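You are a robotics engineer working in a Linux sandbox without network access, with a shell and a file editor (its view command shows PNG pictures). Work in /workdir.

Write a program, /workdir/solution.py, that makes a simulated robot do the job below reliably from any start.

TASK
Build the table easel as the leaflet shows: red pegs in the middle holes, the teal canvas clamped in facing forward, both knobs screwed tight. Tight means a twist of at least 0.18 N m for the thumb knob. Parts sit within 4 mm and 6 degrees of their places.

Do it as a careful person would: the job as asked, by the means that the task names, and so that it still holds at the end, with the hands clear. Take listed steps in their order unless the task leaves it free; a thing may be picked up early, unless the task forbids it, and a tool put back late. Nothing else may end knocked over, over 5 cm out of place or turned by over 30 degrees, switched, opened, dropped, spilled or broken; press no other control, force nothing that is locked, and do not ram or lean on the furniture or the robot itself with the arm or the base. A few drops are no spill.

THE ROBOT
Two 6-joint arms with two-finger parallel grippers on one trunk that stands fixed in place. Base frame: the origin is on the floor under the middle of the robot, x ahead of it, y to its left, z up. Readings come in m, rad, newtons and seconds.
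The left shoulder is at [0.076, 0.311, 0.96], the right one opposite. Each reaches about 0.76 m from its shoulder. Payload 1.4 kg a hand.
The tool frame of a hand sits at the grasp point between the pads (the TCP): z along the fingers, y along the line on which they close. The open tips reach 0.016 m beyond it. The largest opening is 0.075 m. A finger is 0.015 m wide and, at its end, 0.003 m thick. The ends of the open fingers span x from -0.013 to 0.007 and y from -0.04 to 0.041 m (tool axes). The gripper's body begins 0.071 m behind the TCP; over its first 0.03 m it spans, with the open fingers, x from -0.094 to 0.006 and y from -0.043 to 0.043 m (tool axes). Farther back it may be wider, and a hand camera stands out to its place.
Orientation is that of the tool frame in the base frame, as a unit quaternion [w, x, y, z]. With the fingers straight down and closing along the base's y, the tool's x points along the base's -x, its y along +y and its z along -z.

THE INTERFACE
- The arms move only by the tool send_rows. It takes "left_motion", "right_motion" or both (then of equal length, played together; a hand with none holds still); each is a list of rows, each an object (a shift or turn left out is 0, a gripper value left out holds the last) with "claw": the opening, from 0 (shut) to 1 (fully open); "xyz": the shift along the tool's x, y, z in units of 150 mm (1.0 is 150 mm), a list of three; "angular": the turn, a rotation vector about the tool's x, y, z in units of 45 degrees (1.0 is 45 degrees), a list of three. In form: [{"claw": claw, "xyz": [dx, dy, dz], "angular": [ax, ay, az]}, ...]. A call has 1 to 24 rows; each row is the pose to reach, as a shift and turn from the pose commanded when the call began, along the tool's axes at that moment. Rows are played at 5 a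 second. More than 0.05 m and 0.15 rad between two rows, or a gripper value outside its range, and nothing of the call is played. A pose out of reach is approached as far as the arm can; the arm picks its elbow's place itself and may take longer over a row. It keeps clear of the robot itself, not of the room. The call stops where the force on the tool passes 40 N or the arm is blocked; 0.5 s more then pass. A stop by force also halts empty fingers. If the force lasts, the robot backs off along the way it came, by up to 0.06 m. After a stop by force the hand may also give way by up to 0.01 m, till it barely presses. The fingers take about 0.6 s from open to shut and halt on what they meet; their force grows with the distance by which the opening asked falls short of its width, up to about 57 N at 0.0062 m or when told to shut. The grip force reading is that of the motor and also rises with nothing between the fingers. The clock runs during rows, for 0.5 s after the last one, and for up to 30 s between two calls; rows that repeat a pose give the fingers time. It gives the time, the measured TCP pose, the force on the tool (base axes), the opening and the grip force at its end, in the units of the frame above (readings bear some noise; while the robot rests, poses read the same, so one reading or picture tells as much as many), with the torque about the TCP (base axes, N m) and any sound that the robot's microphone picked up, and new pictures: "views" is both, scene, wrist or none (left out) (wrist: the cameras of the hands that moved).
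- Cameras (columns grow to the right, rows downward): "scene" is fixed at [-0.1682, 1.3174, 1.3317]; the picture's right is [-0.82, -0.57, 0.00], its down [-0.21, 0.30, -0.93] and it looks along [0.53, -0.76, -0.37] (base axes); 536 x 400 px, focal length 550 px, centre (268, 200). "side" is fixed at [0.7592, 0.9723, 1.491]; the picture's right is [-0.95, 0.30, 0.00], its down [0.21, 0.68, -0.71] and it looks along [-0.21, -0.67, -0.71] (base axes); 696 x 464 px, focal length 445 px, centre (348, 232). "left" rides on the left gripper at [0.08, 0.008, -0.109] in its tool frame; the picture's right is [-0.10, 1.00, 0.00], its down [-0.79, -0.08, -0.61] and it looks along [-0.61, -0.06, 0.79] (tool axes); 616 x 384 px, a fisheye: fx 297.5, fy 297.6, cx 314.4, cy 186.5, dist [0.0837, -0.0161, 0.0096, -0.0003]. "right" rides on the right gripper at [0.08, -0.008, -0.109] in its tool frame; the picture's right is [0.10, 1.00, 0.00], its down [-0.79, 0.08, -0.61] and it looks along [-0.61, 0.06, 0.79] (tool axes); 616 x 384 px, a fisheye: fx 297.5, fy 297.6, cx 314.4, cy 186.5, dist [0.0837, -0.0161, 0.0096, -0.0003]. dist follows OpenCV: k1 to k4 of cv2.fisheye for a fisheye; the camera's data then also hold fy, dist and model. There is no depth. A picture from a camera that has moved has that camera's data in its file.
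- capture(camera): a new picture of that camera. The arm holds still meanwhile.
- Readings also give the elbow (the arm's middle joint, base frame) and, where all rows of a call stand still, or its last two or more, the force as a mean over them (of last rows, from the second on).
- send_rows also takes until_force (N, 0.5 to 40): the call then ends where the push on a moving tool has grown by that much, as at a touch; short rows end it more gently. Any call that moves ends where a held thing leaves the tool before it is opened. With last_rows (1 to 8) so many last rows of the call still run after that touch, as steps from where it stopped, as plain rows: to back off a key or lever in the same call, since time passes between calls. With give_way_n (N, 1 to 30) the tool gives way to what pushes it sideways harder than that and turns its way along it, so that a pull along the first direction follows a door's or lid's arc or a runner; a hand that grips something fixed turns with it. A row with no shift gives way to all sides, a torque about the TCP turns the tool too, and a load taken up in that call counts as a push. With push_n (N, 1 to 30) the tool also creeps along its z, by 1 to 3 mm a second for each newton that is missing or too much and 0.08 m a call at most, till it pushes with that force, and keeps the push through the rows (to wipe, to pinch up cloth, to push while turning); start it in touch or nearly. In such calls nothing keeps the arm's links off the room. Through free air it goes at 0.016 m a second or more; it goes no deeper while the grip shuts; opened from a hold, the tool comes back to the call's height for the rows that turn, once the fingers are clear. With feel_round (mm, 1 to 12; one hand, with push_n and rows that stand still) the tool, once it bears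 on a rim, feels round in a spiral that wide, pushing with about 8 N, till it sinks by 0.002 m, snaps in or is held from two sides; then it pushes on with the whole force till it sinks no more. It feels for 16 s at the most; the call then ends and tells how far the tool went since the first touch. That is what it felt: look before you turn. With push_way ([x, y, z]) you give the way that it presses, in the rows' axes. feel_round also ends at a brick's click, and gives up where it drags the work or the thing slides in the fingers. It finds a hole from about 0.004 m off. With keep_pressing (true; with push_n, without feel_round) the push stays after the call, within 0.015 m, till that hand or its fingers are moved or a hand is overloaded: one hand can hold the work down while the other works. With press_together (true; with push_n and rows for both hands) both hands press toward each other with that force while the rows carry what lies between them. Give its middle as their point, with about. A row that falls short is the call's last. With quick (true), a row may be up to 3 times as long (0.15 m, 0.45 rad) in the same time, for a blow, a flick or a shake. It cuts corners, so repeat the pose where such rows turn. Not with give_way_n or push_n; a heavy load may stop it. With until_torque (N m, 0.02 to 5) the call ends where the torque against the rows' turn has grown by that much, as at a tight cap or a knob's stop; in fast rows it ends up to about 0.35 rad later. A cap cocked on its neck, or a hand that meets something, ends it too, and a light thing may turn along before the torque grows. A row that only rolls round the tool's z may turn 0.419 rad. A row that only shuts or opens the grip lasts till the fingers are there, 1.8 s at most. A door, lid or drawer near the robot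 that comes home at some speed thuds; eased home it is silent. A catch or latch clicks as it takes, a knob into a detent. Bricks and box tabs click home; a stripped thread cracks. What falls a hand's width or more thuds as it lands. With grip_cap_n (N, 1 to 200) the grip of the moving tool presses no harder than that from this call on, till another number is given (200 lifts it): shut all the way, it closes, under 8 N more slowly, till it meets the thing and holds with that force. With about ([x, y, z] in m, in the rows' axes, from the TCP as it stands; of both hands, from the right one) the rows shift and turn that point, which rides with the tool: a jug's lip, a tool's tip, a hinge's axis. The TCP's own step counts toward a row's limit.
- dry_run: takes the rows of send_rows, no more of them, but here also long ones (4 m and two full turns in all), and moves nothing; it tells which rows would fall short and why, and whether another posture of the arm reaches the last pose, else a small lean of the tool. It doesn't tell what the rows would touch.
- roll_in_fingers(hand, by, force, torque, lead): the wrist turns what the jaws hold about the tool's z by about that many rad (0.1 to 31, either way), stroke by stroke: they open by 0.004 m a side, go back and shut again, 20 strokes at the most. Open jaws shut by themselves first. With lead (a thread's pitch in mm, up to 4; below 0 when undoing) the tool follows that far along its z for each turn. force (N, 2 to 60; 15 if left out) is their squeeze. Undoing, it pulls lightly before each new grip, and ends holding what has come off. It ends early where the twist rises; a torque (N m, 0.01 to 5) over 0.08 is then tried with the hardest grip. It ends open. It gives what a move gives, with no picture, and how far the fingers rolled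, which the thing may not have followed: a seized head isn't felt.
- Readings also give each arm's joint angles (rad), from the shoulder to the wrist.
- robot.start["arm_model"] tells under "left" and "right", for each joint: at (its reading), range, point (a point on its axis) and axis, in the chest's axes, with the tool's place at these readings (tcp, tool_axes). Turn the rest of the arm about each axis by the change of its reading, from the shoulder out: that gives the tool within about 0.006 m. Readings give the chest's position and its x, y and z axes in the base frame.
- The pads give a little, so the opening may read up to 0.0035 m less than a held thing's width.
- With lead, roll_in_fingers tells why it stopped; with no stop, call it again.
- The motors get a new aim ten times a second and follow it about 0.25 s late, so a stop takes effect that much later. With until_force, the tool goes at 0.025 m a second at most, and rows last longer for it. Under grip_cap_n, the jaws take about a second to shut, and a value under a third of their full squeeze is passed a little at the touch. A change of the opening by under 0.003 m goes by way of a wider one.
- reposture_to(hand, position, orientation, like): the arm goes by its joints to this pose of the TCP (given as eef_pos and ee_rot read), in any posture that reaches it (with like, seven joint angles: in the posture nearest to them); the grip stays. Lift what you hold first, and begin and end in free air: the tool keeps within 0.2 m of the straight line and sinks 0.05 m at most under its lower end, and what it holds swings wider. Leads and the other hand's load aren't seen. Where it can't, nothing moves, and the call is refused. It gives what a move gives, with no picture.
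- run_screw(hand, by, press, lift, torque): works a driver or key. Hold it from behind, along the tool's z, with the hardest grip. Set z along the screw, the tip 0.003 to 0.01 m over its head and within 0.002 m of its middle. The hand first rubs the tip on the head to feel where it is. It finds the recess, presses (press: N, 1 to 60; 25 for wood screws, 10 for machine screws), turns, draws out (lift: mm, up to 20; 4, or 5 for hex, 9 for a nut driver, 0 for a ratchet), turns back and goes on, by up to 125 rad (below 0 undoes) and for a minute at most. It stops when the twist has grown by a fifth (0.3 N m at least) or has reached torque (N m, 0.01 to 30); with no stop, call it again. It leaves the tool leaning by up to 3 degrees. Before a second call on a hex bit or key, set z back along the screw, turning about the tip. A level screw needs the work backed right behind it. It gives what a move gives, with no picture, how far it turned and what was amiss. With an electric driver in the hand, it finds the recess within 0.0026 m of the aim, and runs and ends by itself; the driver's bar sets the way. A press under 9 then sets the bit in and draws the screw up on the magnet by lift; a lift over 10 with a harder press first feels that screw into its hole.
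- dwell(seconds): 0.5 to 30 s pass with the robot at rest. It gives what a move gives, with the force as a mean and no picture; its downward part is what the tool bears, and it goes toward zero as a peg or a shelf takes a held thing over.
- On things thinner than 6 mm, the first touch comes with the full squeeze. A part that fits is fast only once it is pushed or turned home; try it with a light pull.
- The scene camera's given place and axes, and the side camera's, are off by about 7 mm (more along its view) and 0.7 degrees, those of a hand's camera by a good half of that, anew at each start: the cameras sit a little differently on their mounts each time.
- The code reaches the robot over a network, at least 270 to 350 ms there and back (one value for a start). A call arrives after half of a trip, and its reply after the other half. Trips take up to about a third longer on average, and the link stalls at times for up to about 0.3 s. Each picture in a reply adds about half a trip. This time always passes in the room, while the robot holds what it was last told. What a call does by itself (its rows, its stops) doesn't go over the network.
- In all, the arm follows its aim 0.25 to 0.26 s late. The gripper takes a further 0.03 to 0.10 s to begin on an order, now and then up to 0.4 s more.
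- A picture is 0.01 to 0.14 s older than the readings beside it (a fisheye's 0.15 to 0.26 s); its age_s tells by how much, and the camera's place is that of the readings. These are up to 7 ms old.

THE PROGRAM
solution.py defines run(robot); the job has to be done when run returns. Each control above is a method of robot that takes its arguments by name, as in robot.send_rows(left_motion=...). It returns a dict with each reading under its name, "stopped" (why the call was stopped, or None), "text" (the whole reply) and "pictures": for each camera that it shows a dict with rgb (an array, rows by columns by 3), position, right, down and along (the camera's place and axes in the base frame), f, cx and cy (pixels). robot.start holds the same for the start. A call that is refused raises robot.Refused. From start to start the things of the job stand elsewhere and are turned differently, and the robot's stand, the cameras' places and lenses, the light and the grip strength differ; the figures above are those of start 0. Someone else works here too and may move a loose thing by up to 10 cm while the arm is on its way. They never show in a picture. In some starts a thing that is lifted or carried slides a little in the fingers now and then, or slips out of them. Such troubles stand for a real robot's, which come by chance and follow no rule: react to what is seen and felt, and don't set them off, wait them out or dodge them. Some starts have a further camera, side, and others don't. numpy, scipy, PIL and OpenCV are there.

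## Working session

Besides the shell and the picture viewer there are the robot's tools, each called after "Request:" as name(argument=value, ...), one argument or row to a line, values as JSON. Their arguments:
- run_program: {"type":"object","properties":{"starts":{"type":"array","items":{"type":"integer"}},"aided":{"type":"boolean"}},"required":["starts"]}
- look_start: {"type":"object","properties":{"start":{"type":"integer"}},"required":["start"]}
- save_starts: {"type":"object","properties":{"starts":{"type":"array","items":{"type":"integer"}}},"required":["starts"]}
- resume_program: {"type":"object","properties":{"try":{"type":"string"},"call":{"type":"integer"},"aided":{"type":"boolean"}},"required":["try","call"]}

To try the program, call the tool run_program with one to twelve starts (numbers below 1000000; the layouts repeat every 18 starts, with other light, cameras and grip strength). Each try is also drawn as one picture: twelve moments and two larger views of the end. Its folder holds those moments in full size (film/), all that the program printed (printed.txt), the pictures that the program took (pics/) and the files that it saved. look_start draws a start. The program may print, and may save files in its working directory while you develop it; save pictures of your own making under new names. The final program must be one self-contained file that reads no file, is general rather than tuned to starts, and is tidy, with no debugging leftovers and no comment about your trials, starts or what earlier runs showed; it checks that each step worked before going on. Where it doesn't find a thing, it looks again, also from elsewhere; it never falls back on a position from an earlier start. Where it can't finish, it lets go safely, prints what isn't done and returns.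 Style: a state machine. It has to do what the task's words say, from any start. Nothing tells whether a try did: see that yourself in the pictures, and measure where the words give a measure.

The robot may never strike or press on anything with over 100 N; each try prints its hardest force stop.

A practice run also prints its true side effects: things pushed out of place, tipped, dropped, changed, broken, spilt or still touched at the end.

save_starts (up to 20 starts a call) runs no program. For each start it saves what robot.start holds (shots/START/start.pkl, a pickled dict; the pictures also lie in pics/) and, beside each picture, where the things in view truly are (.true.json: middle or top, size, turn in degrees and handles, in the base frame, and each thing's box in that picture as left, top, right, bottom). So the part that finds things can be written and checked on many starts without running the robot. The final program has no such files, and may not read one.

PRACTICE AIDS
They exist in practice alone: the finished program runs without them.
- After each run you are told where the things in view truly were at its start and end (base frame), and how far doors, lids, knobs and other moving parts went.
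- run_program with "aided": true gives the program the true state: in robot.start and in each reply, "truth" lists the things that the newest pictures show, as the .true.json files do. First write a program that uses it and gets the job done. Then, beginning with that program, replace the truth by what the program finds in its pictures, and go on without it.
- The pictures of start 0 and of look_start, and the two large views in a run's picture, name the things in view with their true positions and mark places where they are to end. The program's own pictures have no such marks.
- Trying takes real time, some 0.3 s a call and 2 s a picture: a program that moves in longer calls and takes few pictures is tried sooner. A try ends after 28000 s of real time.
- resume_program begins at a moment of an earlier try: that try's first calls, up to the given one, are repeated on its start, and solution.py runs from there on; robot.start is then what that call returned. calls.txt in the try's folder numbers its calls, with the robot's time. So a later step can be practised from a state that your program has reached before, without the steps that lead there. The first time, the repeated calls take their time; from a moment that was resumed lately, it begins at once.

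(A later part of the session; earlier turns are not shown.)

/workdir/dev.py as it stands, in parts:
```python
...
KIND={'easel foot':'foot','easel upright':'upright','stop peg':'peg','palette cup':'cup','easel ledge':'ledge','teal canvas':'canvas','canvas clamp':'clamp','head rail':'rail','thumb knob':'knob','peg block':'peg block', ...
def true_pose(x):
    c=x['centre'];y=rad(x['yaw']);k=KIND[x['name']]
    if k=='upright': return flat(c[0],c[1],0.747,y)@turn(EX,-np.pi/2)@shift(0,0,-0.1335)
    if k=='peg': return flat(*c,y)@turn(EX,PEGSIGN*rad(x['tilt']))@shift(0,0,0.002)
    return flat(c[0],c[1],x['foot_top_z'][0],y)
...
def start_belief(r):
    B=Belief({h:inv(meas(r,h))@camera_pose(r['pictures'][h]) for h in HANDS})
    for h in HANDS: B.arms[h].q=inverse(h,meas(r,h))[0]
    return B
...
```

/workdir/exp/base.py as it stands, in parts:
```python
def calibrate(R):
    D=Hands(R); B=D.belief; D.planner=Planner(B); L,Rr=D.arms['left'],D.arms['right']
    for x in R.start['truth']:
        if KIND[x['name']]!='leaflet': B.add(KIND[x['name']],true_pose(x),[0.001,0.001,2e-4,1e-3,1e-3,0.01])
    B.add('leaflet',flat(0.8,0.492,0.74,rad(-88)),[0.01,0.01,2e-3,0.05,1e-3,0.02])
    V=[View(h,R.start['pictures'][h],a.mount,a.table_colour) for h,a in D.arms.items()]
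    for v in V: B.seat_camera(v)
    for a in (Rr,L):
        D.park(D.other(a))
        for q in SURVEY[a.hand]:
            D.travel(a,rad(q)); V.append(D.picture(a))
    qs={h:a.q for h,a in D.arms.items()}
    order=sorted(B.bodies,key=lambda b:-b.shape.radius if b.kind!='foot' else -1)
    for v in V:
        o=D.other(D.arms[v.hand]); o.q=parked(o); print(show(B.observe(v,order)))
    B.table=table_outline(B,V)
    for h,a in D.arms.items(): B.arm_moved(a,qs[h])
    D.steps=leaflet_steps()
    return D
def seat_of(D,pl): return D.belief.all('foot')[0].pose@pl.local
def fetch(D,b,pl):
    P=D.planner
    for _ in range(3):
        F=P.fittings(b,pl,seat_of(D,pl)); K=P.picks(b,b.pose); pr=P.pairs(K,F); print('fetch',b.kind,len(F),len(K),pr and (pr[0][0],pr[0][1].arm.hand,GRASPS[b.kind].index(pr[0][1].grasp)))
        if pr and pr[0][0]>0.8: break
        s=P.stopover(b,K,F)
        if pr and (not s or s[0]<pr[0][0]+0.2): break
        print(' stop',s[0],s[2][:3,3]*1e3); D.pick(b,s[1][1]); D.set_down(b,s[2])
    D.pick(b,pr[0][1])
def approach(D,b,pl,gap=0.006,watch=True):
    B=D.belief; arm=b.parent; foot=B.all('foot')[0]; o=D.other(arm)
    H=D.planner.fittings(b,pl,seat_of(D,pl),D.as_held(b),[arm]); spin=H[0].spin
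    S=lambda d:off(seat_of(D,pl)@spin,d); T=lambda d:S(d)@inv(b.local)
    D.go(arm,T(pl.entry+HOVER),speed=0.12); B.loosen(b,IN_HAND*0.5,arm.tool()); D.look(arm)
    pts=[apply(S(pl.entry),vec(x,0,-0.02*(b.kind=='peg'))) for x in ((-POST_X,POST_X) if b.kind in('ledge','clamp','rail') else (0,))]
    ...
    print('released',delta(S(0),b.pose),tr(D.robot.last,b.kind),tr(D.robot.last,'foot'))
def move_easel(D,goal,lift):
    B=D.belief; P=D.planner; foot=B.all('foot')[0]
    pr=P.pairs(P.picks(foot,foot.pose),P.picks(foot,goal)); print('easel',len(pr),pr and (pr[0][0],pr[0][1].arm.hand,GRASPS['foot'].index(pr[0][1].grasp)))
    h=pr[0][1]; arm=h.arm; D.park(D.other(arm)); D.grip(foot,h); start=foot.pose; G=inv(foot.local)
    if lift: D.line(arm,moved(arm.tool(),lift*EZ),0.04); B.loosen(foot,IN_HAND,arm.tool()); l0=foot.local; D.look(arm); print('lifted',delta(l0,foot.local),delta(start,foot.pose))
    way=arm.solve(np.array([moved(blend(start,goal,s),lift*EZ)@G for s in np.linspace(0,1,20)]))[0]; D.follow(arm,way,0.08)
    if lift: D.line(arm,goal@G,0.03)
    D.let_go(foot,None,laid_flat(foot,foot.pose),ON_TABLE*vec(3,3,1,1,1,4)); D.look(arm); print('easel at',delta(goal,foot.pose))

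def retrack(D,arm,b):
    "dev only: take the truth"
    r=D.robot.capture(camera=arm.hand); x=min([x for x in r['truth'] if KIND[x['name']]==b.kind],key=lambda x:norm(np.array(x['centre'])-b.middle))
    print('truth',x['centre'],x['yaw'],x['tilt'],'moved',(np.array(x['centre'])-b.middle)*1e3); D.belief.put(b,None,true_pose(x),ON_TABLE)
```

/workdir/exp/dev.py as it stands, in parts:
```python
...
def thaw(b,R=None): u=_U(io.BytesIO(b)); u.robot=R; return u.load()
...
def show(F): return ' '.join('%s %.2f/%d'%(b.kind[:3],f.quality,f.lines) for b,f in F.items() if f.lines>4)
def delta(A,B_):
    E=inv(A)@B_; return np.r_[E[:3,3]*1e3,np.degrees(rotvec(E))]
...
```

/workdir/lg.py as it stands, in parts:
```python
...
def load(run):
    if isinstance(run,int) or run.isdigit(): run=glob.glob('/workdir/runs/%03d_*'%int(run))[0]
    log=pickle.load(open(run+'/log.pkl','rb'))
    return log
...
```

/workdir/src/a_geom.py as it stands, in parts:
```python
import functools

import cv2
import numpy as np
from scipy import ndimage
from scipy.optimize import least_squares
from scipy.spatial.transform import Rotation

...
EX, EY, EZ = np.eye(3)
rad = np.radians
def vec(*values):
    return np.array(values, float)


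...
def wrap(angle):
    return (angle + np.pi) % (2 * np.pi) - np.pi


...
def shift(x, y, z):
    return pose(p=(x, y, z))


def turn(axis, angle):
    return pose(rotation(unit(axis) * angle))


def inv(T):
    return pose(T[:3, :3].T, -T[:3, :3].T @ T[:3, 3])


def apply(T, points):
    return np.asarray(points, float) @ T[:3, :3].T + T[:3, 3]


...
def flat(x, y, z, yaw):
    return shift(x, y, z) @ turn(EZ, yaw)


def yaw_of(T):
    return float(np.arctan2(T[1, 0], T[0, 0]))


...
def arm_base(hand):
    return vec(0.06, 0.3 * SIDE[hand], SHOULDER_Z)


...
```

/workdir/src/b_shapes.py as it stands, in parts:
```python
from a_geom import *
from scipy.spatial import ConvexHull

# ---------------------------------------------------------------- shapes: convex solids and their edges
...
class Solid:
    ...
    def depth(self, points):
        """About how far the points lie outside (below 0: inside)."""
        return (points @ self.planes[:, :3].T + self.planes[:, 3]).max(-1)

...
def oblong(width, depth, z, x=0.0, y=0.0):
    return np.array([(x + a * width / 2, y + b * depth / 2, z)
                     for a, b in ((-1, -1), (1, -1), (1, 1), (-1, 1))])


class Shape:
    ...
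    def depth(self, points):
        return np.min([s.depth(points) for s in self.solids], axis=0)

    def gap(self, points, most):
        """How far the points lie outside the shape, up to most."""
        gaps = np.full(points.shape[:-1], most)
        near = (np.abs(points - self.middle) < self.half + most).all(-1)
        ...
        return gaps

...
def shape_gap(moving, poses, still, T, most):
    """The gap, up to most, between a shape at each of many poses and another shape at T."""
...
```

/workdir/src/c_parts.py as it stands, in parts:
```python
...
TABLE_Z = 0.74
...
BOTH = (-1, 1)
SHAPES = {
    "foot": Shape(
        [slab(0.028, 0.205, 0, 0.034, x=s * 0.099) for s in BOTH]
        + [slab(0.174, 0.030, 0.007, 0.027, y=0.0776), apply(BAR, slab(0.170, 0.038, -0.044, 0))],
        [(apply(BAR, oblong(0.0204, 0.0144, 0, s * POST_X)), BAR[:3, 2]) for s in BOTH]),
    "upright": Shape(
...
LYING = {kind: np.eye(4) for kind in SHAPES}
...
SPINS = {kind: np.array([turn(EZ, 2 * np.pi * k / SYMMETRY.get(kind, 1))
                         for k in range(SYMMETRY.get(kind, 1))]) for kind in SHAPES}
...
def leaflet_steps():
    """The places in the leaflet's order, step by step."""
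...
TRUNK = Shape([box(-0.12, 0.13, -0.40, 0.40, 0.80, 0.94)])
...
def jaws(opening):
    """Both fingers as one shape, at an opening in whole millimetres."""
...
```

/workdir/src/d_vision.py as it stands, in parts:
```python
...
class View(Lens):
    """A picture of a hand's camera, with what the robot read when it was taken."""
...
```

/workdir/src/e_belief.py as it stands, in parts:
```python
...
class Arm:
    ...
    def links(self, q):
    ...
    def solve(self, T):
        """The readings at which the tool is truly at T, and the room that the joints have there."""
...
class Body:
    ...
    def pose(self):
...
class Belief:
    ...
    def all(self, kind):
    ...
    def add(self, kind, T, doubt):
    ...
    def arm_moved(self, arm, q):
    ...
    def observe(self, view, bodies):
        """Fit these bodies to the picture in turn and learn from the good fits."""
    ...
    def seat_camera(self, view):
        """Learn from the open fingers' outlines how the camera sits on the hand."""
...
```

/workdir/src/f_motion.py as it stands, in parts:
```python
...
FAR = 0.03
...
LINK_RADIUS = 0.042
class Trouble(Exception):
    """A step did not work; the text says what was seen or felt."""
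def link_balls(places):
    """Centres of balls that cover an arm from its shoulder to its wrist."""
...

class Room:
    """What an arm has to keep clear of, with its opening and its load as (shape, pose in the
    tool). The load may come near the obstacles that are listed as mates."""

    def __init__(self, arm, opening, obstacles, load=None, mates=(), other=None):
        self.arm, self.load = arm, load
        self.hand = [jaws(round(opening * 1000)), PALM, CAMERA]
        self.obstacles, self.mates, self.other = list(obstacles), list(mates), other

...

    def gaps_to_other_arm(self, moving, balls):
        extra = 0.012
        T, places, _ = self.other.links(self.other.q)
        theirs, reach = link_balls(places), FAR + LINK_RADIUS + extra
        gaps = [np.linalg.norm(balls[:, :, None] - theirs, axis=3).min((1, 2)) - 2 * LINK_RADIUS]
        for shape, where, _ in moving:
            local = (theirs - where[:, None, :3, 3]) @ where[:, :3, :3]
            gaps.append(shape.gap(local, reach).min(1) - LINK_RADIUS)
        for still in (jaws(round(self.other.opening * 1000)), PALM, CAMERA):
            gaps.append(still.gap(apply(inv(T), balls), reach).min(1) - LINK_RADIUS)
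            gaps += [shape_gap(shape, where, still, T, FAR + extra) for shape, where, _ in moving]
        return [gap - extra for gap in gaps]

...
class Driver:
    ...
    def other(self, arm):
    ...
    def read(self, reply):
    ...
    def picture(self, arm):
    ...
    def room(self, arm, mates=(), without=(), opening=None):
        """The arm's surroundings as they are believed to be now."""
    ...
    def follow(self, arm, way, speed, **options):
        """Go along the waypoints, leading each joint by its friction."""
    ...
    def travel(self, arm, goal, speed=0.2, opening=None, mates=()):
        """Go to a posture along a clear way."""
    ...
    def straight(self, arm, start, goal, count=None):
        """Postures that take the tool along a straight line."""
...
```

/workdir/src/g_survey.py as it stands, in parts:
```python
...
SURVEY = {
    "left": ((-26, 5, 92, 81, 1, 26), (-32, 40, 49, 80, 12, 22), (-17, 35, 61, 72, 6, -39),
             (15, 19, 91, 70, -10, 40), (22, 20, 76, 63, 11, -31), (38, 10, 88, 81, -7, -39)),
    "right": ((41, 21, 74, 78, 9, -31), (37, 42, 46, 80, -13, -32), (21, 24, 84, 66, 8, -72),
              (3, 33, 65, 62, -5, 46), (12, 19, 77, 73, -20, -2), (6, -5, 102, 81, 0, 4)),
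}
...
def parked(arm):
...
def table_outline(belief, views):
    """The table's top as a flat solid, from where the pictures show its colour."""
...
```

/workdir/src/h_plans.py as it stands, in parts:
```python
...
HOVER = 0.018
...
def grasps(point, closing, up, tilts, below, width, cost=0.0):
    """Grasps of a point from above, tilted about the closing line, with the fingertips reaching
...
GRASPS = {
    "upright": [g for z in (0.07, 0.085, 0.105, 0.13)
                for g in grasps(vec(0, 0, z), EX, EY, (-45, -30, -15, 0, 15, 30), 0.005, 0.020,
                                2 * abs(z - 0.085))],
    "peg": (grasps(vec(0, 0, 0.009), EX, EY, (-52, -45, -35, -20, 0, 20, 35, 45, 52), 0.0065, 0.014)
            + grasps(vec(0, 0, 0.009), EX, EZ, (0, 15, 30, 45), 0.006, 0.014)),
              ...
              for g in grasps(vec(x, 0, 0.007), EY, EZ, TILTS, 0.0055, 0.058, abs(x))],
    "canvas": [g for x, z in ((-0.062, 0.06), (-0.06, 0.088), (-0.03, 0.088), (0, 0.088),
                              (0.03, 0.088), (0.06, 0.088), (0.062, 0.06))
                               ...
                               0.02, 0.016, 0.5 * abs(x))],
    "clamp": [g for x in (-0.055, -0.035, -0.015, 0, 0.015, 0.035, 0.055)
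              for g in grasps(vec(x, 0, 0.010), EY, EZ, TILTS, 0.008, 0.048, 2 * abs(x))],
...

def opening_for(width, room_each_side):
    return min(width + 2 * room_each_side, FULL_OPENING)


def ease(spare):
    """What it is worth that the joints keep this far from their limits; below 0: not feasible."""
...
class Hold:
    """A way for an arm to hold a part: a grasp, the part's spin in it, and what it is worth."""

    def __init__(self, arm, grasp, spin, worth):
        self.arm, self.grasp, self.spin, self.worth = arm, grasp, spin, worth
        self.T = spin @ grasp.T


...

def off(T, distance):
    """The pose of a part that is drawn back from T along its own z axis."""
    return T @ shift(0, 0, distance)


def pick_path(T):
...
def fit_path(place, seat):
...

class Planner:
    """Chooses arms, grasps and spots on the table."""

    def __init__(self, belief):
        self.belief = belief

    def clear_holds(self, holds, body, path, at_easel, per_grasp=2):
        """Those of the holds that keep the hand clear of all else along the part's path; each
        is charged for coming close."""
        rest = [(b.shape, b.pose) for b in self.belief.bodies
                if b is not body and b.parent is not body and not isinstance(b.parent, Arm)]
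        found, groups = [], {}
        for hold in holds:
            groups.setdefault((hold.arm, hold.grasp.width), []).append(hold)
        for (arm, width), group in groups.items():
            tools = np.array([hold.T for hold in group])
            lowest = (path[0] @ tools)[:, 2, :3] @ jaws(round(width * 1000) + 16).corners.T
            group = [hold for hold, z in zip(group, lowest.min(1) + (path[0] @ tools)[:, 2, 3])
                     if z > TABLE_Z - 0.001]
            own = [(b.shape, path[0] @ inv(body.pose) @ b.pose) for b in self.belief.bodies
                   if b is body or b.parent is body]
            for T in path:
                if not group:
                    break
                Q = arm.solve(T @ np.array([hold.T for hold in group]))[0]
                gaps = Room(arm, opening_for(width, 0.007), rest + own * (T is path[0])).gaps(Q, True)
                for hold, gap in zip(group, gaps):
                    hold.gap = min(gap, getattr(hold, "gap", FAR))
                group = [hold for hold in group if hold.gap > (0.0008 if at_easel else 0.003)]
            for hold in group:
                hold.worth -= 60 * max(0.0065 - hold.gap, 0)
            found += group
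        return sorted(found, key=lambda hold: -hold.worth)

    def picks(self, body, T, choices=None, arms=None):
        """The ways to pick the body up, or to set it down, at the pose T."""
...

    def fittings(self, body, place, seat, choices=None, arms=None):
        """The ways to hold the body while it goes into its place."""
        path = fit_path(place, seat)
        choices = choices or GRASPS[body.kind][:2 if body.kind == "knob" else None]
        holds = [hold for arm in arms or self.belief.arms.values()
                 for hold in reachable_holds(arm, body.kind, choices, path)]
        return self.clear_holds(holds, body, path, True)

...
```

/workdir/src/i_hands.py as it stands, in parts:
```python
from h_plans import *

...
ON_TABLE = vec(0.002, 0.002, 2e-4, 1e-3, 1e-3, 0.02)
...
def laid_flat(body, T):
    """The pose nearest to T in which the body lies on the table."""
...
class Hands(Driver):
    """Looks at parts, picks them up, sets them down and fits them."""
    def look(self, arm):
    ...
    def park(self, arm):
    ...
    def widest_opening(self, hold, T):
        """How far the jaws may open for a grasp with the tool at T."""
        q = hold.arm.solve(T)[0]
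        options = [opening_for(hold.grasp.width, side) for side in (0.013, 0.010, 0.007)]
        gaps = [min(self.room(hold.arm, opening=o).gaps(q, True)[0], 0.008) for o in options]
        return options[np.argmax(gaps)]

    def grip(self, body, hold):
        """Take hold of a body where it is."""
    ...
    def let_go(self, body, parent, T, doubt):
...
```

```bash
cd /workdir; export OMP_NUM_THREADS=1 OPENBLAS_NUM_THREADS=1
python3 - <<'E'
s=open('src/f_motion.py').read()
a=s.index("class Room:"); b=s.index("    def gaps_to_other_arm")
s=s[:a]+'''def lowest(shape, poses):
    """How far the shape keeps above the table at each pose."""
    return (poses[:, 2, :3] @ shape.corners.T).min(1) + poses[:, 2, 3] - TABLE_Z


def hand_gaps(poses, opening, obstacles, on_table=False):
    """The least gap, up to FAR, of a hand at each of these poses. With on_table, the fingertips
    may come down to the table."""
    fingers = jaws(round(opening * 1000))
    gaps = [lowest(PALM, poses), lowest(CAMERA, poses), np.full(len(poses), FAR)]
    tips = lowest(fingers, poses)
    gaps.append(np.where(tips > -0.0015, FAR, tips) if on_table else tips)
    gaps += [shape_gap(shape, poses, still, T, FAR)
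             for shape in (fingers, PALM, CAMERA) for still, T in obstacles]
    return np.min(gaps, axis=0)


class Room:
    """What an arm has to keep clear of, with its opening and its load as (shape, pose in the
    tool). The load may come near the obstacles that are listed as mates."""

    def __init__(self, arm, opening, obstacles, load=None, mates=(), other=None):
        self.arm, self.opening, self.load = arm, opening, load
        self.obstacles, self.mates, self.other = list(obstacles), list(mates), other

    def gaps(self, Q, on_table=False):
        """The least gap, up to FAR, at each of these joint readings. With on_table, the
        fingertips and the load may come down to the table."""
        poses, places, _ = self.arm.links(np.atleast_2d(Q))
        balls, trunk = link_balls(places), [(TRUNK, np.eye(4))]
        gaps = [hand_gaps(poses, self.opening, self.obstacles + self.mates + trunk, on_table)]
        moving = [(shape, poses) for shape in (jaws(round(self.opening * 1000)), PALM, CAMERA)]
        if self.load:
            shape, where = self.load[0], poses @ self.load[1]
            moving.append((shape, where))
            gaps += [shape_gap(shape, where, still, T, FAR) for still, T in self.obstacles + trunk]
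            gaps += [] if on_table else [lowest(shape, where)]
        for still, T in self.obstacles + self.mates:
            gaps.append(still.gap(apply(inv(T), balls), FAR + LINK_RADIUS).min(1) - LINK_RADIUS)
        if self.other:
            gaps += self.gaps_to_other_arm(moving, balls)
        return np.min(gaps, axis=0)

'''+s[b:]
s=s.replace("for shape, where, _ in moving","for shape, where in moving")
open('src/f_motion.py','w').write(s)
s=open('src/h_plans.py').read()
a=s.index("            tools = np.array([hold.T for hold in group])"); b=s.index("            own = [(b.shape")
s=s[:a]+'''            tips = lowest(jaws(round(width * 1000) + 14), path[0] @ np.array([hold.T for hold in group]))
            group = [hold for hold, z in zip(group, tips) if z > -0.0015]
'''+s[b:]
s=s.replace('''class Planner:''','''def fitting_tools(place, earlier):
    """The grasps that can be had from the table, each with the tool's poses in the foot's frame
    at which it leaves the hand clear of the easel all the way in."""
    standing = shift(0, 0, TABLE_Z)
    easel = [(SHAPES["foot"], standing)] + [(SHAPES[p.kind], standing @ p.local) for p in earlier]
    found = []
    for grasp in fitting_grasps(place.kind):
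        tools, opening = SPINS[place.kind] @ grasp.T, opening_for(grasp.width, 0.007)
        lying = standing @ LYING[place.kind] @ shift(0, 0, 0.006 * (place.kind == "canvas"))
        if hand_gaps(lying @ tools, opening, [], True).max() < 0.003:
            continue
        for T in fit_path(place, standing @ place.local):
            tools = tools[hand_gaps(T @ tools, opening, easel) > 0.002] if len(tools) else tools
        found += [(grasp, place.local @ tool, off(place.local, place.entry + HOVER) @ tool)
                  for tool in tools[::1 + len(tools) // 7]]
    return found


def fitting_worth(arm, tools, feet):
    """For each pose of the foot, the worth of the best of these tools for the arm."""
    spare = np.minimum(*(arm.solve(feet[:, None] @ np.array([tool[k] for tool in tools]))[1] for k in (1, 2)))
    return (ease(spare) - [tool[0].cost for tool in tools]).max(1)


class Planner:''')
s=s.replace('''def opening_for(''','''def fitting_grasps(kind):
    """A knob is screwed on with the tool along its axis; other parts go in with any grasp."""
    return GRASPS[kind][:2 if kind == "knob" else None]


def opening_for(''')
s=s.replace('''choices or GRASPS[body.kind][:2 if body.kind == "knob" else None]''','choices or fitting_grasps(body.kind)')
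open('src/h_plans.py','w').write(s)
E
cat > t13.py <<'E'
from dev import *
log=load(8); B=start_belief(log[0][2]); L=B.arms['left']
steps=leaflet_steps(); earlier=[]
rs=np.arange(0.28,0.74,0.04); ys=np.arange(-180,180,10)
feet=np.array([flat(0.06+r,0.3,0.74,rad(y)) for r in rs for y in ys])
out={}
for st in steps:
    W=[]
    for pl in st:
        t=time.time(); tools=fitting_tools(pl,earlier); earlier.append(pl); t1=time.time()
        W.append(fitting_worth(L,tools,feet).reshape(len(rs),-1) if tools else -np.ones((len(rs),len(ys)))); print(pl.kind,len(tools),'%.1f %.1f'%(t1-t,time.time()-t1),end='; ')
    out[pl.kind]=np.min(W,0)
print('\nyaw -180..170 (-90 faces the arm, 0: -x end toward the arm, 90: back)')
ks=list(out)
for grp in (ks[:4],ks[4:]):
    print('     '+' '.join('%-37s'%k for k in grp))
    for i,r in enumerate(rs): print('%.2f '%r+'| '.join(''.join('.' if w<0 else str(min(9,int(w*10))) for w in out[k][i]) for k in grp))
E
python3 t13.py
```

```text
upright 46 0.1 0.3; upright 46 0.1 0.3; peg 18 0.4 0.1; peg 18 0.4 0.1; ledge 14 0.6 0.1; canvas 0 0.4 0.0; clamp 46 0.6 0.3; rail 72 0.3 0.4; knob 12 0.1 0.1; knob 12 0.1 0.1; cup 9 0.5 0.1; cup 10 0.4 0.0; 
yaw -180..170 (-90 faces the arm, 0: -x end toward the arm, 90: back)
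     upright                               peg                                   ledge                                 canvas                               
0.28 999998888888889999999984.......48999| 99754968999869457999999..69996..9999| 6574...........475666785.......58766| ....................................
0.32 999999999999999999999986.......68999| 99786678999876687999999...797...9999| 7787...........7877778886.....688877| ....................................
0.36 899999999999999999889998656765689998| 99868899999998868999999....9....9999| 88885.........588888888875...5788888| ....................................
0.40 799999999999999999779999988988999997| 99988999999999889999997....6....7999| 88986.........689888889886...6889888| ....................................
0.44 .89999999999999998..999999999999999.| 9999899999999989999999...........999| 99986.........689998999986...6899998| ....................................
0.48 ..999999999999999...999999999999999.| 9999999999999999999998...........899| 99985.........589999999985...5899999| ....................................
0.52 ..799999999999997....9999999999999..| 999999999999999999999.............99| 9998...........8999999998.....899999| ....................................
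0.56 ...9999999999999.....9999999999999..| 99999998999899999999...............9| 9997...........7999999988.....889999| ....................................
0.60 ...7999999999997.....7999999999997..| 9999999879789999999.................| 998.............899999983.....389999| ....................................
0.64 ....99999999999.......99999999999...| .99999986968999999..................| 88...............8899984.......48999| ....................................
0.68 .....899999998.........999999999....| ..999998666899999...................| 8.................8888...........888| ....................................
0.72 .......99999............7999997.....| ...9999968699999....................| ....................................| ....................................
     clamp                                 rail                                  knob                                  cup                                  
0.28 999987.......78999999999987678999999| 9999873.....378999999999986668999999| ........................4555554.....| ......799999986............78.......
0.32 999987.......78999999999987678999999| 999997.......79999999999987778999999| ........................5666665.....| ......68999998............5996......
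0.36 999987.......78999999999997679999999| 999996.......69999999999998789999999| ........................5667665.....| .......8999997............7998......
0.40 999985.......58999999999997679999999| 999994.......49999999999998689999999| .........................56665......| .......699999.............89994.....
0.44 99997.........7999999999987478999999| 99998.........8999999999997579999999| ..........................454.......| ........89997............49999......
0.48 99985.........5899999999985.58999999| 99993.........3999999999997.79999999| ....................................| ........4999..............9999......
0.52 9998...........89999999998...8999999| 9997...........799999999994.49999999| ....................................| .........89...............6996......
0.56 998.............899999998.....899999| 998.............8999999996...6999999| ....................................| ...........................99.......
0.60 88...............88999985.....589999| 87...............78999986.....689999| ....................................| ....................................
0.64 ...................8883.........3888| ...................7887.........7887| ....................................| ....................................
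0.68 ....................................| ....................................| ....................................| ....................................
0.72 ....................................| ....................................| ....................................| ....................................
```

```bash
cd /workdir; export OMP_NUM_THREADS=1 OPENBLAS_NUM_THREADS=1
python3 - <<'E'
s=open('src/h_plans.py').read()
a=s.index('    "canvas": [g for'); b=s.index('    "clamp": [g for')
s=s[:a]+'''    "canvas": [g for s in BOTH for z in (0.065, 0.088)
               for g in grasps(vec(s * 0.0695, 0, z), s * EY, s * EX, (-52, -40, -25, -12, 0), 0.006, 0.016)],
'''+s[b:]
s=s.replace('''    def __init__(self, arm, grasp, spin, worth):
        self.arm, self.grasp, self.spin, self.worth = arm, grasp, spin, worth
        self.T = spin @ grasp.T
''','''    def __init__(self, arm, grasp, spin, worth, skew=0.0):
        self.arm, self.grasp, self.spin, self.worth, self.skew = arm, grasp, spin, worth, skew
        self.T, self.gap = spin @ grasp.T, FAR

    def opening(self, room_each_side):
        return opening_for(self.grasp.width + 0.025 * abs(self.skew), room_each_side)
''')
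s=s.replace('''def off(T, distance):''','''def skewed_holds(arm, kind, choices, T, skew):
    """Holds with the jaws askew on a lying part, which turns into line as they shut."""
    holds, up = [], T[2, :3]
    for grasp in choices:
        spin = SPINS[kind][np.argmin((T @ SPINS[kind] @ grasp.T)[:, 2, 2]
                                     + np.abs((T @ SPINS[kind] @ grasp.T)[:, 2, 1]))]
        for spin in SPINS[kind] if len(SPINS[kind]) == 2 else [spin]:
            pivot = apply(spin @ grasp.T, 0.01 * EZ)
            spin = shift(*pivot) @ turn(up, skew) @ shift(*-pivot) @ spin
            worth = ease(arm.solve(np.array(pick_path(T)) @ spin @ grasp.T)[1].min())
            if worth > 0:
                holds.append(Hold(arm, grasp, spin, worth - grasp.cost - 0.8 * abs(skew), skew))
    return holds


def off(T, distance):''')
s=s.replace("groups.setdefault((hold.arm, hold.grasp.width), []).append(hold)","groups.setdefault((hold.arm, hold.opening(0.007)), []).append(hold)")
s=s.replace("for (arm, width), group in groups.items():","for (arm, opening), group in groups.items():")
s=s.replace("jaws(round(width * 1000) + 14)","jaws(round(opening * 1000))")
s=s.replace("Room(arm, opening_for(width, 0.007), rest","Room(arm, opening, rest")
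s=s.replace('''min(gap, getattr(hold, "gap", FAR))''','min(gap, hold.gap)')
s=s.replace('''    def fittings(self, body, place''','''    def skewed_picks(self, body, skews):
        holds = [hold for arm in self.belief.arms.values() for skew in skews for s in BOTH
                 for hold in skewed_holds(arm, body.kind, GRASPS[body.kind], body.pose, s * rad(skew))]
        return self.clear_holds(holds, body, pick_path(body.pose), False)

    def fittings(self, body, place''')
open('src/h_plans.py','w').write(s)
s=open('src/i_hands.py').read()
s=s.replace("options = [opening_for(hold.grasp.width, side) for side","options = [hold.opening(side) for side")
s+='''
    def slide(self, foot, hold, path):
        """Take hold of the easel's foot and slide it along the table through these poses."""
        arm = hold.arm
        self.park(self.other(arm))
        self.grip(foot, hold)
        for T in path[1:] + path[-1:]:
            self.follow(arm, self.straight(arm, arm.tool(arm.aim), T @ hold.T, 4), 0.06)
            arm.bias = arm.bias + 0.7 * np.clip(arm.aim - arm.q, -0.04, 0.04)
            print("  slid", delta(T, foot.pose), arm.bias * 1e3)
        self.let_go(foot, None, laid_flat(foot, foot.pose), ON_TABLE * vec(2, 2, 1, 1, 1, 2))
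        self.look(arm)
        print("  easel at", delta(path[-1], foot.pose))
'''
open('src/i_hands.py','w').write(s)
s=open('src/a_geom.py').read()
s=s.replace("from scipy import ndimage\nfrom scipy.optimize import least_squares\n","from scipy import ndimage, sparse\nfrom scipy.sparse.csgraph import dijkstra\nfrom scipy.spatial import ConvexHull\n")
s=s.replace("import functools\n","import functools\nimport itertools\n")
open('src/a_geom.py','w').write(s)
s=open('src/b_shapes.py').read()
s=s.replace("from scipy.spatial import ConvexHull\n","")
open('src/b_shapes.py','w').write(s)
E
git init -q . 2>/dev/null; printf 'runs/\nshots/\ntmp/\nstart0/\n__pycache__/\n' > .gitignore
mv src/i_hands.py src/j_hands.py; sed -i 's/from h_plans import/from i_stand import/' src/j_hands.py
cat > src/i_stand.py <<'E'
from h_plans import *

# ---------------------------------------------------------------- where the easel should stand

CELL = 0.0025
STAND_STEP, STAND_TURN = 0.015, rad(10)
FIXED = ("peg block", "canvas block", "canvas", "leaflet")


def clearance_map(bodies):
    """Over a grid on the table, the distance to the nearest of these bodies."""
    free = np.ones((480, 800), np.uint8)
    for body in bodies:
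        for solid in body.shape.solids:
            cells = (apply(body.pose, solid.corners)[:, 1::-1] + vec(0.9, 0)) / CELL
            cv2.fillConvexPoly(free, cv2.convexHull(np.round(cells).astype(np.int32)), 0)
    return cv2.distanceTransform(free, cv2.DIST_L2, 5) * CELL


def clearance_at(grid, x, y):
    return grid[np.clip(np.round(x / CELL).astype(int), 0, len(grid) - 1),
                np.clip(np.round((y + 0.9) / CELL).astype(int), 0, grid.shape[1] - 1)]


class Reach:
    """How well the arms reach a place of the easel, wherever the easel stands."""
    RADII, YAWS = np.arange(0.24, 0.80, 0.02), np.arange(37) * STAND_TURN

    def __init__(self, arms, tools):
        self.tables = {}
        for arm in arms:
            x, y, _ = arm_base(arm.hand)
            feet = np.array([flat(x + r, y, TABLE_Z, yaw) for r in self.RADII for yaw in self.YAWS])
            worth = fitting_worth(arm, tools[arm], feet) if tools[arm] else np.full(len(feet), -1.0)
            self.tables[arm.hand] = np.maximum(worth, -0.2).reshape(len(self.RADII), -1)

    def at(self, x, y, yaw):
        worth = []
        for hand, table in self.tables.items():
            dx, dy = x - arm_base(hand)[0], y - arm_base(hand)[1]
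            index = [(np.hypot(dx, dy) - self.RADII[0]) / 0.02,
                     (yaw - np.arctan2(dy, dx)) % (2 * np.pi) / STAND_TURN]
            worth.append(ndimage.map_coordinates(table, index, order=1, cval=-0.2))
        return np.max(worth, axis=0)


class Stands:
    """A lattice of poses of the easel on the table, with the cheapest way to slide it to each."""

    def __init__(self, belief, foot):
        (x, y), yaw = foot.pose[:2, 3], yaw_of(foot.pose)
        axes = [at + STAND_STEP * np.arange(min(round((low - at) / STAND_STEP), 0),
                                            max(round((high - at) / STAND_STEP), 0) + 1)
                for at, low, high in ((x, 0.30, 0.62), (y, -0.1, 0.55))]
        self.x, self.y, self.yaw = np.meshgrid(*axes, yaw + np.arange(36) * STAND_TURN, indexing="ij")
        self.start = np.argmin(np.hypot(self.x - x, self.y - y) + np.abs(self.yaw - yaw))
        easel = [b for b in belief.bodies if b is foot or b.parent is foot]
        points = np.vstack([apply(inv(foot.pose) @ b.pose, b.shape.probes) for b in easel])[:, :2]
        self.points = points[np.unique(np.round(points / 0.012), axis=0, return_index=True)[1]]
        self.others = [b for b in belief.bodies if b not in easel and b.parent is None]
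        fixed, loose = (self.clearance([b for b in self.others if (b.kind in FIXED) == which],
                                       self.x, self.y, self.yaw) for which in (True, False))
        ends = self.placed(oblong(0.226, 0.205, 0)[:, :2], self.x, self.y, self.yaw)
        self.overhang = belief.table.depth(np.stack([*ends, np.full(ends[0].shape, TABLE_Z)], -1)).max(-1)
        self.room = np.minimum(fixed, loose)
        toll = (1 + 6 * np.clip(1 - self.room / 0.025, 0, 1) ** 2 + 40 * (loose < 0.005)
                + 60 * np.maximum(self.overhang, 0))
        allowed = ((fixed > min(0.008, fixed.flat[self.start] - 0.003))
                   & (self.overhang < max(0.04, self.overhang.flat[self.start] + 0.005)))
        self.cost, self.before = dijkstra(self.graph(toll, allowed), indices=self.start,
                                          return_predecessors=True)

    @staticmethod
    def placed(points, x, y, yaw):
        cos, sin = np.cos(yaw)[..., None], np.sin(yaw)[..., None]
        return (x[..., None] + cos * points[:, 0] - sin * points[:, 1],
                y[..., None] + sin * points[:, 0] + cos * points[:, 1])

    def clearance(self, bodies, x, y, yaw):
        grid = clearance_map(bodies)
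        return np.array([clearance_at(grid, *self.placed(self.points, *row)).min(-1)
                         for row in zip(x, y, yaw)])

    def graph(self, toll, allowed):
        index = np.arange(toll.size).reshape(toll.shape)
        edges = []
        for step in itertools.product((-1, 0, 1), repeat=3):
            a, b = index.ravel(), np.roll(index, step, (0, 1, 2)).ravel()
            length = np.hypot(np.hypot(self.x.flat[a] - self.x.flat[b], self.y.flat[a] - self.y.flat[b]),
                              0.12 * STAND_TURN * step[2])
            use = allowed.flat[a] & allowed.flat[b] & (length < 0.05) & (a != b)
            edges.append((a[use], b[use], (length * (toll.flat[a] + toll.flat[b]) / 2)[use]))
        a, b, cost = map(np.concatenate, zip(*edges))
        return sparse.csr_matrix((cost, (a, b)), (toll.size,) * 2)

    def best(self, reaches, shunned):
        """The way to the stand that suits the longest run of the places to come; the first of
        them it has to suit. Stands near the shunned poses are left out."""
        x, y, yaw = self.x.ravel(), self.y.ravel(), self.yaw.ravel()
        worth = np.array([reach.at(x, y, yaw) for reach in reaches])
        run = np.cumprod(np.clip(worth / 0.55, 0, 1), axis=0)
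        merit = (3 * run[0] + 0.6 * (run * worth).sum(0) - 0.5 * self.cost - 1.2 * np.abs(y - 0.15)
                 - 50 * np.maximum(self.overhang.ravel() + 0.005, 0)
                 - 40 * np.maximum(0.02 - self.room.ravel(), 0))
        merit[(worth[0] < 0.3) | (self.overhang.ravel() > 0.02)] = -np.inf
        for T in shunned:
            merit[(np.hypot(x - T[0, 3], y - T[1, 3]) < 0.03) & (np.abs(wrap(yaw - yaw_of(T))) < 0.2)] = -np.inf
        nodes = [int(np.argmax(merit))]
        if not np.isfinite(merit[nodes[0]]):
            raise Trouble("there is no stand for the easel that the arms can work at")
        while nodes[0] != self.start:
            nodes.insert(0, self.before[nodes[0]])
        way = np.column_stack([x[nodes], y[nodes], np.unwrap(yaw[nodes])])
        way[1:-1] = (way[:-2] + 2 * way[1:-1] + way[2:]) / 4
        return way

    def in_the_way(self, way):
        """The loose parts that the easel would run into."""
        return [body for body in self.others if body.kind not in FIXED
                and self.clearance([body], *way[1:, None].transpose(2, 0, 1)).min() < 0.004]


def sliding_hold(planner, foot, path):
    """The hold on the foot that takes it farthest along the path, and how many poses that is."""
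    rest = [(b.shape, b.pose) for b in planner.belief.bodies if b is not foot and b.parent is not foot]
    found = []
    for hold in planner.picks(foot, foot.pose):
        Q, spare = hold.arm.solve(np.array(path) @ hold.T)
        good = (spare > 0.07) & (Room(hold.arm, hold.opening(0.007), rest).gaps(Q, True) > 0.008)
        count = int(np.cumprod(good[1:]).sum()) + 1
        if count > 1:
            found.append((count * (1 + (count == len(path))) + 4 * hold.worth, hold, count))
    if not found:
        raise Trouble("no arm can slide the easel from where it stands")
    return max(found, key=lambda item: item[0])[1:]
E
python3 - <<'E'
s=open('/workdir/exp/base.py').read()
a=s.index("def calibrate");b=s.index("def seat_of")
s=s[:a]+'''def calibrate(R):
    D=Hands(R); B=D.belief; D.planner=Planner(B); L,Rr=D.arms['left'],D.arms['right']
    th={(x['name'],tuple(x['centre'])):x for x in R.start['truth']}
    V=[View(h,R.start['pictures'][h],a.mount,a.table_colour) for h,a in D.arms.items()]
    for v in V: B.seat_camera(v)
    for a in (Rr,L):
        D.park(D.other(a))
        for q in SURVEY[a.hand]:
            D.travel(a,rad(q)); V.append(D.picture(a)); th.update({(x['name'],tuple(x['centre'])):x for x in R.last['truth']})
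    for x in th.values(): B.add(KIND[x['name']],true_pose(x),[0.001,0.001,2e-4,1e-3,1e-3,0.01] if 'leaf' not in x['name'] else [0.005,0.005,2e-3,0.02,1e-3,0.02])
    print(len(th),'things')
    qs={h:a.q for h,a in D.arms.items()}
    order=sorted(B.bodies,key=lambda b:-b.shape.radius if b.kind!='foot' else -1)
    for v in V:
        o=D.other(D.arms[v.hand]); o.q=parked(o); print(show(B.observe(v,order)))
    B.table=table_outline(B,V)
    for h,a in D.arms.items(): B.arm_moved(a,qs[h])
    D.steps=leaflet_steps()
    return D
def all_picks(D,b):
    K=D.planner.picks(b,b.pose)
    return K+(D.planner.skewed_picks(b,(8,16,24)) if b.kind=='canvas' else [])
def arrange(D,pl):
    B=D.belief; foot=B.all('foot')[0]; places=sum(D.steps,[]); todo=[pl]+[p for p in places if p.body is None and p is not pl]; reaches=[]; t=_time.process_time()
    for p in todo:
        tools=fitting_tools(p,places[:places.index(p)]); tools={a:tools for a in D.arms.values()}
        if p.kind=='canvas':
            K={(h.arm,h.grasp) for h in all_picks(D,B.all('canvas')[0])}; tools={a:[x for x in tools[a] if (a,x[0]) in K] for a in tools}
        reaches.append(Reach(D.arms.values(),tools))
    t1=_time.process_time(); st=Stands(B,foot); way=st.best(reaches,[]); print('arrange',len(way),way[-1]*vec(1e3,1e3,57.3),np.array([r.at(*way[-1:].T)[0] for r in reaches])*10,[b.kind for b in st.in_the_way(way)],'t %.1f %.1f'%(t1-t,_time.process_time()-t1))
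    path=[flat(x,y,TABLE_Z,yaw) for x,y,yaw in way]
    while len(path)>1:
        h,n=sliding_hold(D.planner,foot,path); print(' hold',h.arm.hand,GRASPS['foot'].index(h.grasp),n); D.slide(foot,h,path[:n]); path=path[n-1:]
'''+s[b:]
s=s.replace("K=P.picks(b,b.pose); pr","K=all_picks(D,b); pr")
s=s[:s.index("def move_easel")]+s[s.index("def retrack"):]
open('/workdir/exp/base.py','w').write(s)
E
cat > t14.py <<'E'
from dev import *
exec(open('exp/base.py').read())
D=thaw(open('runs/010_start0/ck_u1.pkl','rb').read())[1]; B=D.belief
def fake(foot,h,path): foot.local=path[-1]
D.slide=fake
c=B.all('canvas')[0]; print([(h.arm.hand[0],GRASPS['canvas'].index(h.grasp),round(h.skew*57),round(float(h.worth),2)) for h in all_picks(D,c)][:12])
places=sum(D.steps,[]); print([GRASPS['canvas'].index(t[0]) for t in fitting_tools(places[5],places[:5])])
arrange(D,D.steps[1][0])
E
python3 t14.py
```

```text
[]
[]Traceback (most recent call last):
  File "/workdir/t14.py", line 8, in <module>
    arrange(D,D.steps[1][0])
    ~~~~~~~^^^^^^^^^^^^^^^^^
  File "<string>", line 24, in arrange
NameError: name '_time' is not defined. Did you mean: 'time'?
```

```bash
cd /workdir; ls; wc -l src/*.py exp/*.py; git status --short | head -20
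```

```text
build.py
bundle.py
cad.py
cadp.py
dev.py
exp
kin0.py
lg.py
pics
runs
shots
solution.py
src
start0
t1.py
t10.py
t11.py
t12.py
t13.py
t14.py
t2.py
t3.py
t4.py
t5.py
t6.py
t7.py
t8.py
t9.py
tmp
truth.py
view.py
   161 src/a_geom.py
   153 src/b_shapes.py
   107 src/c_parts.py
   208 src/d_vision.py
   237 src/e_belief.py
   289 src/f_motion.py
    76 src/g_survey.py
   272 src/h_plans.py
   135 src/i_stand.py
   161 src/j_hands.py
    76 exp/base.py
    49 exp/common.py
    40 exp/dev.py
    70 exp/e1.py
    19 exp/e2.py
    16 exp/e3.py
    15 exp/e4.py
    31 exp/e5.py
    55 exp/e6.py
    21 exp/e7.py
     7 exp/e8.py
    21 exp/logger.py
  2219 totalbash: git: command not found
```

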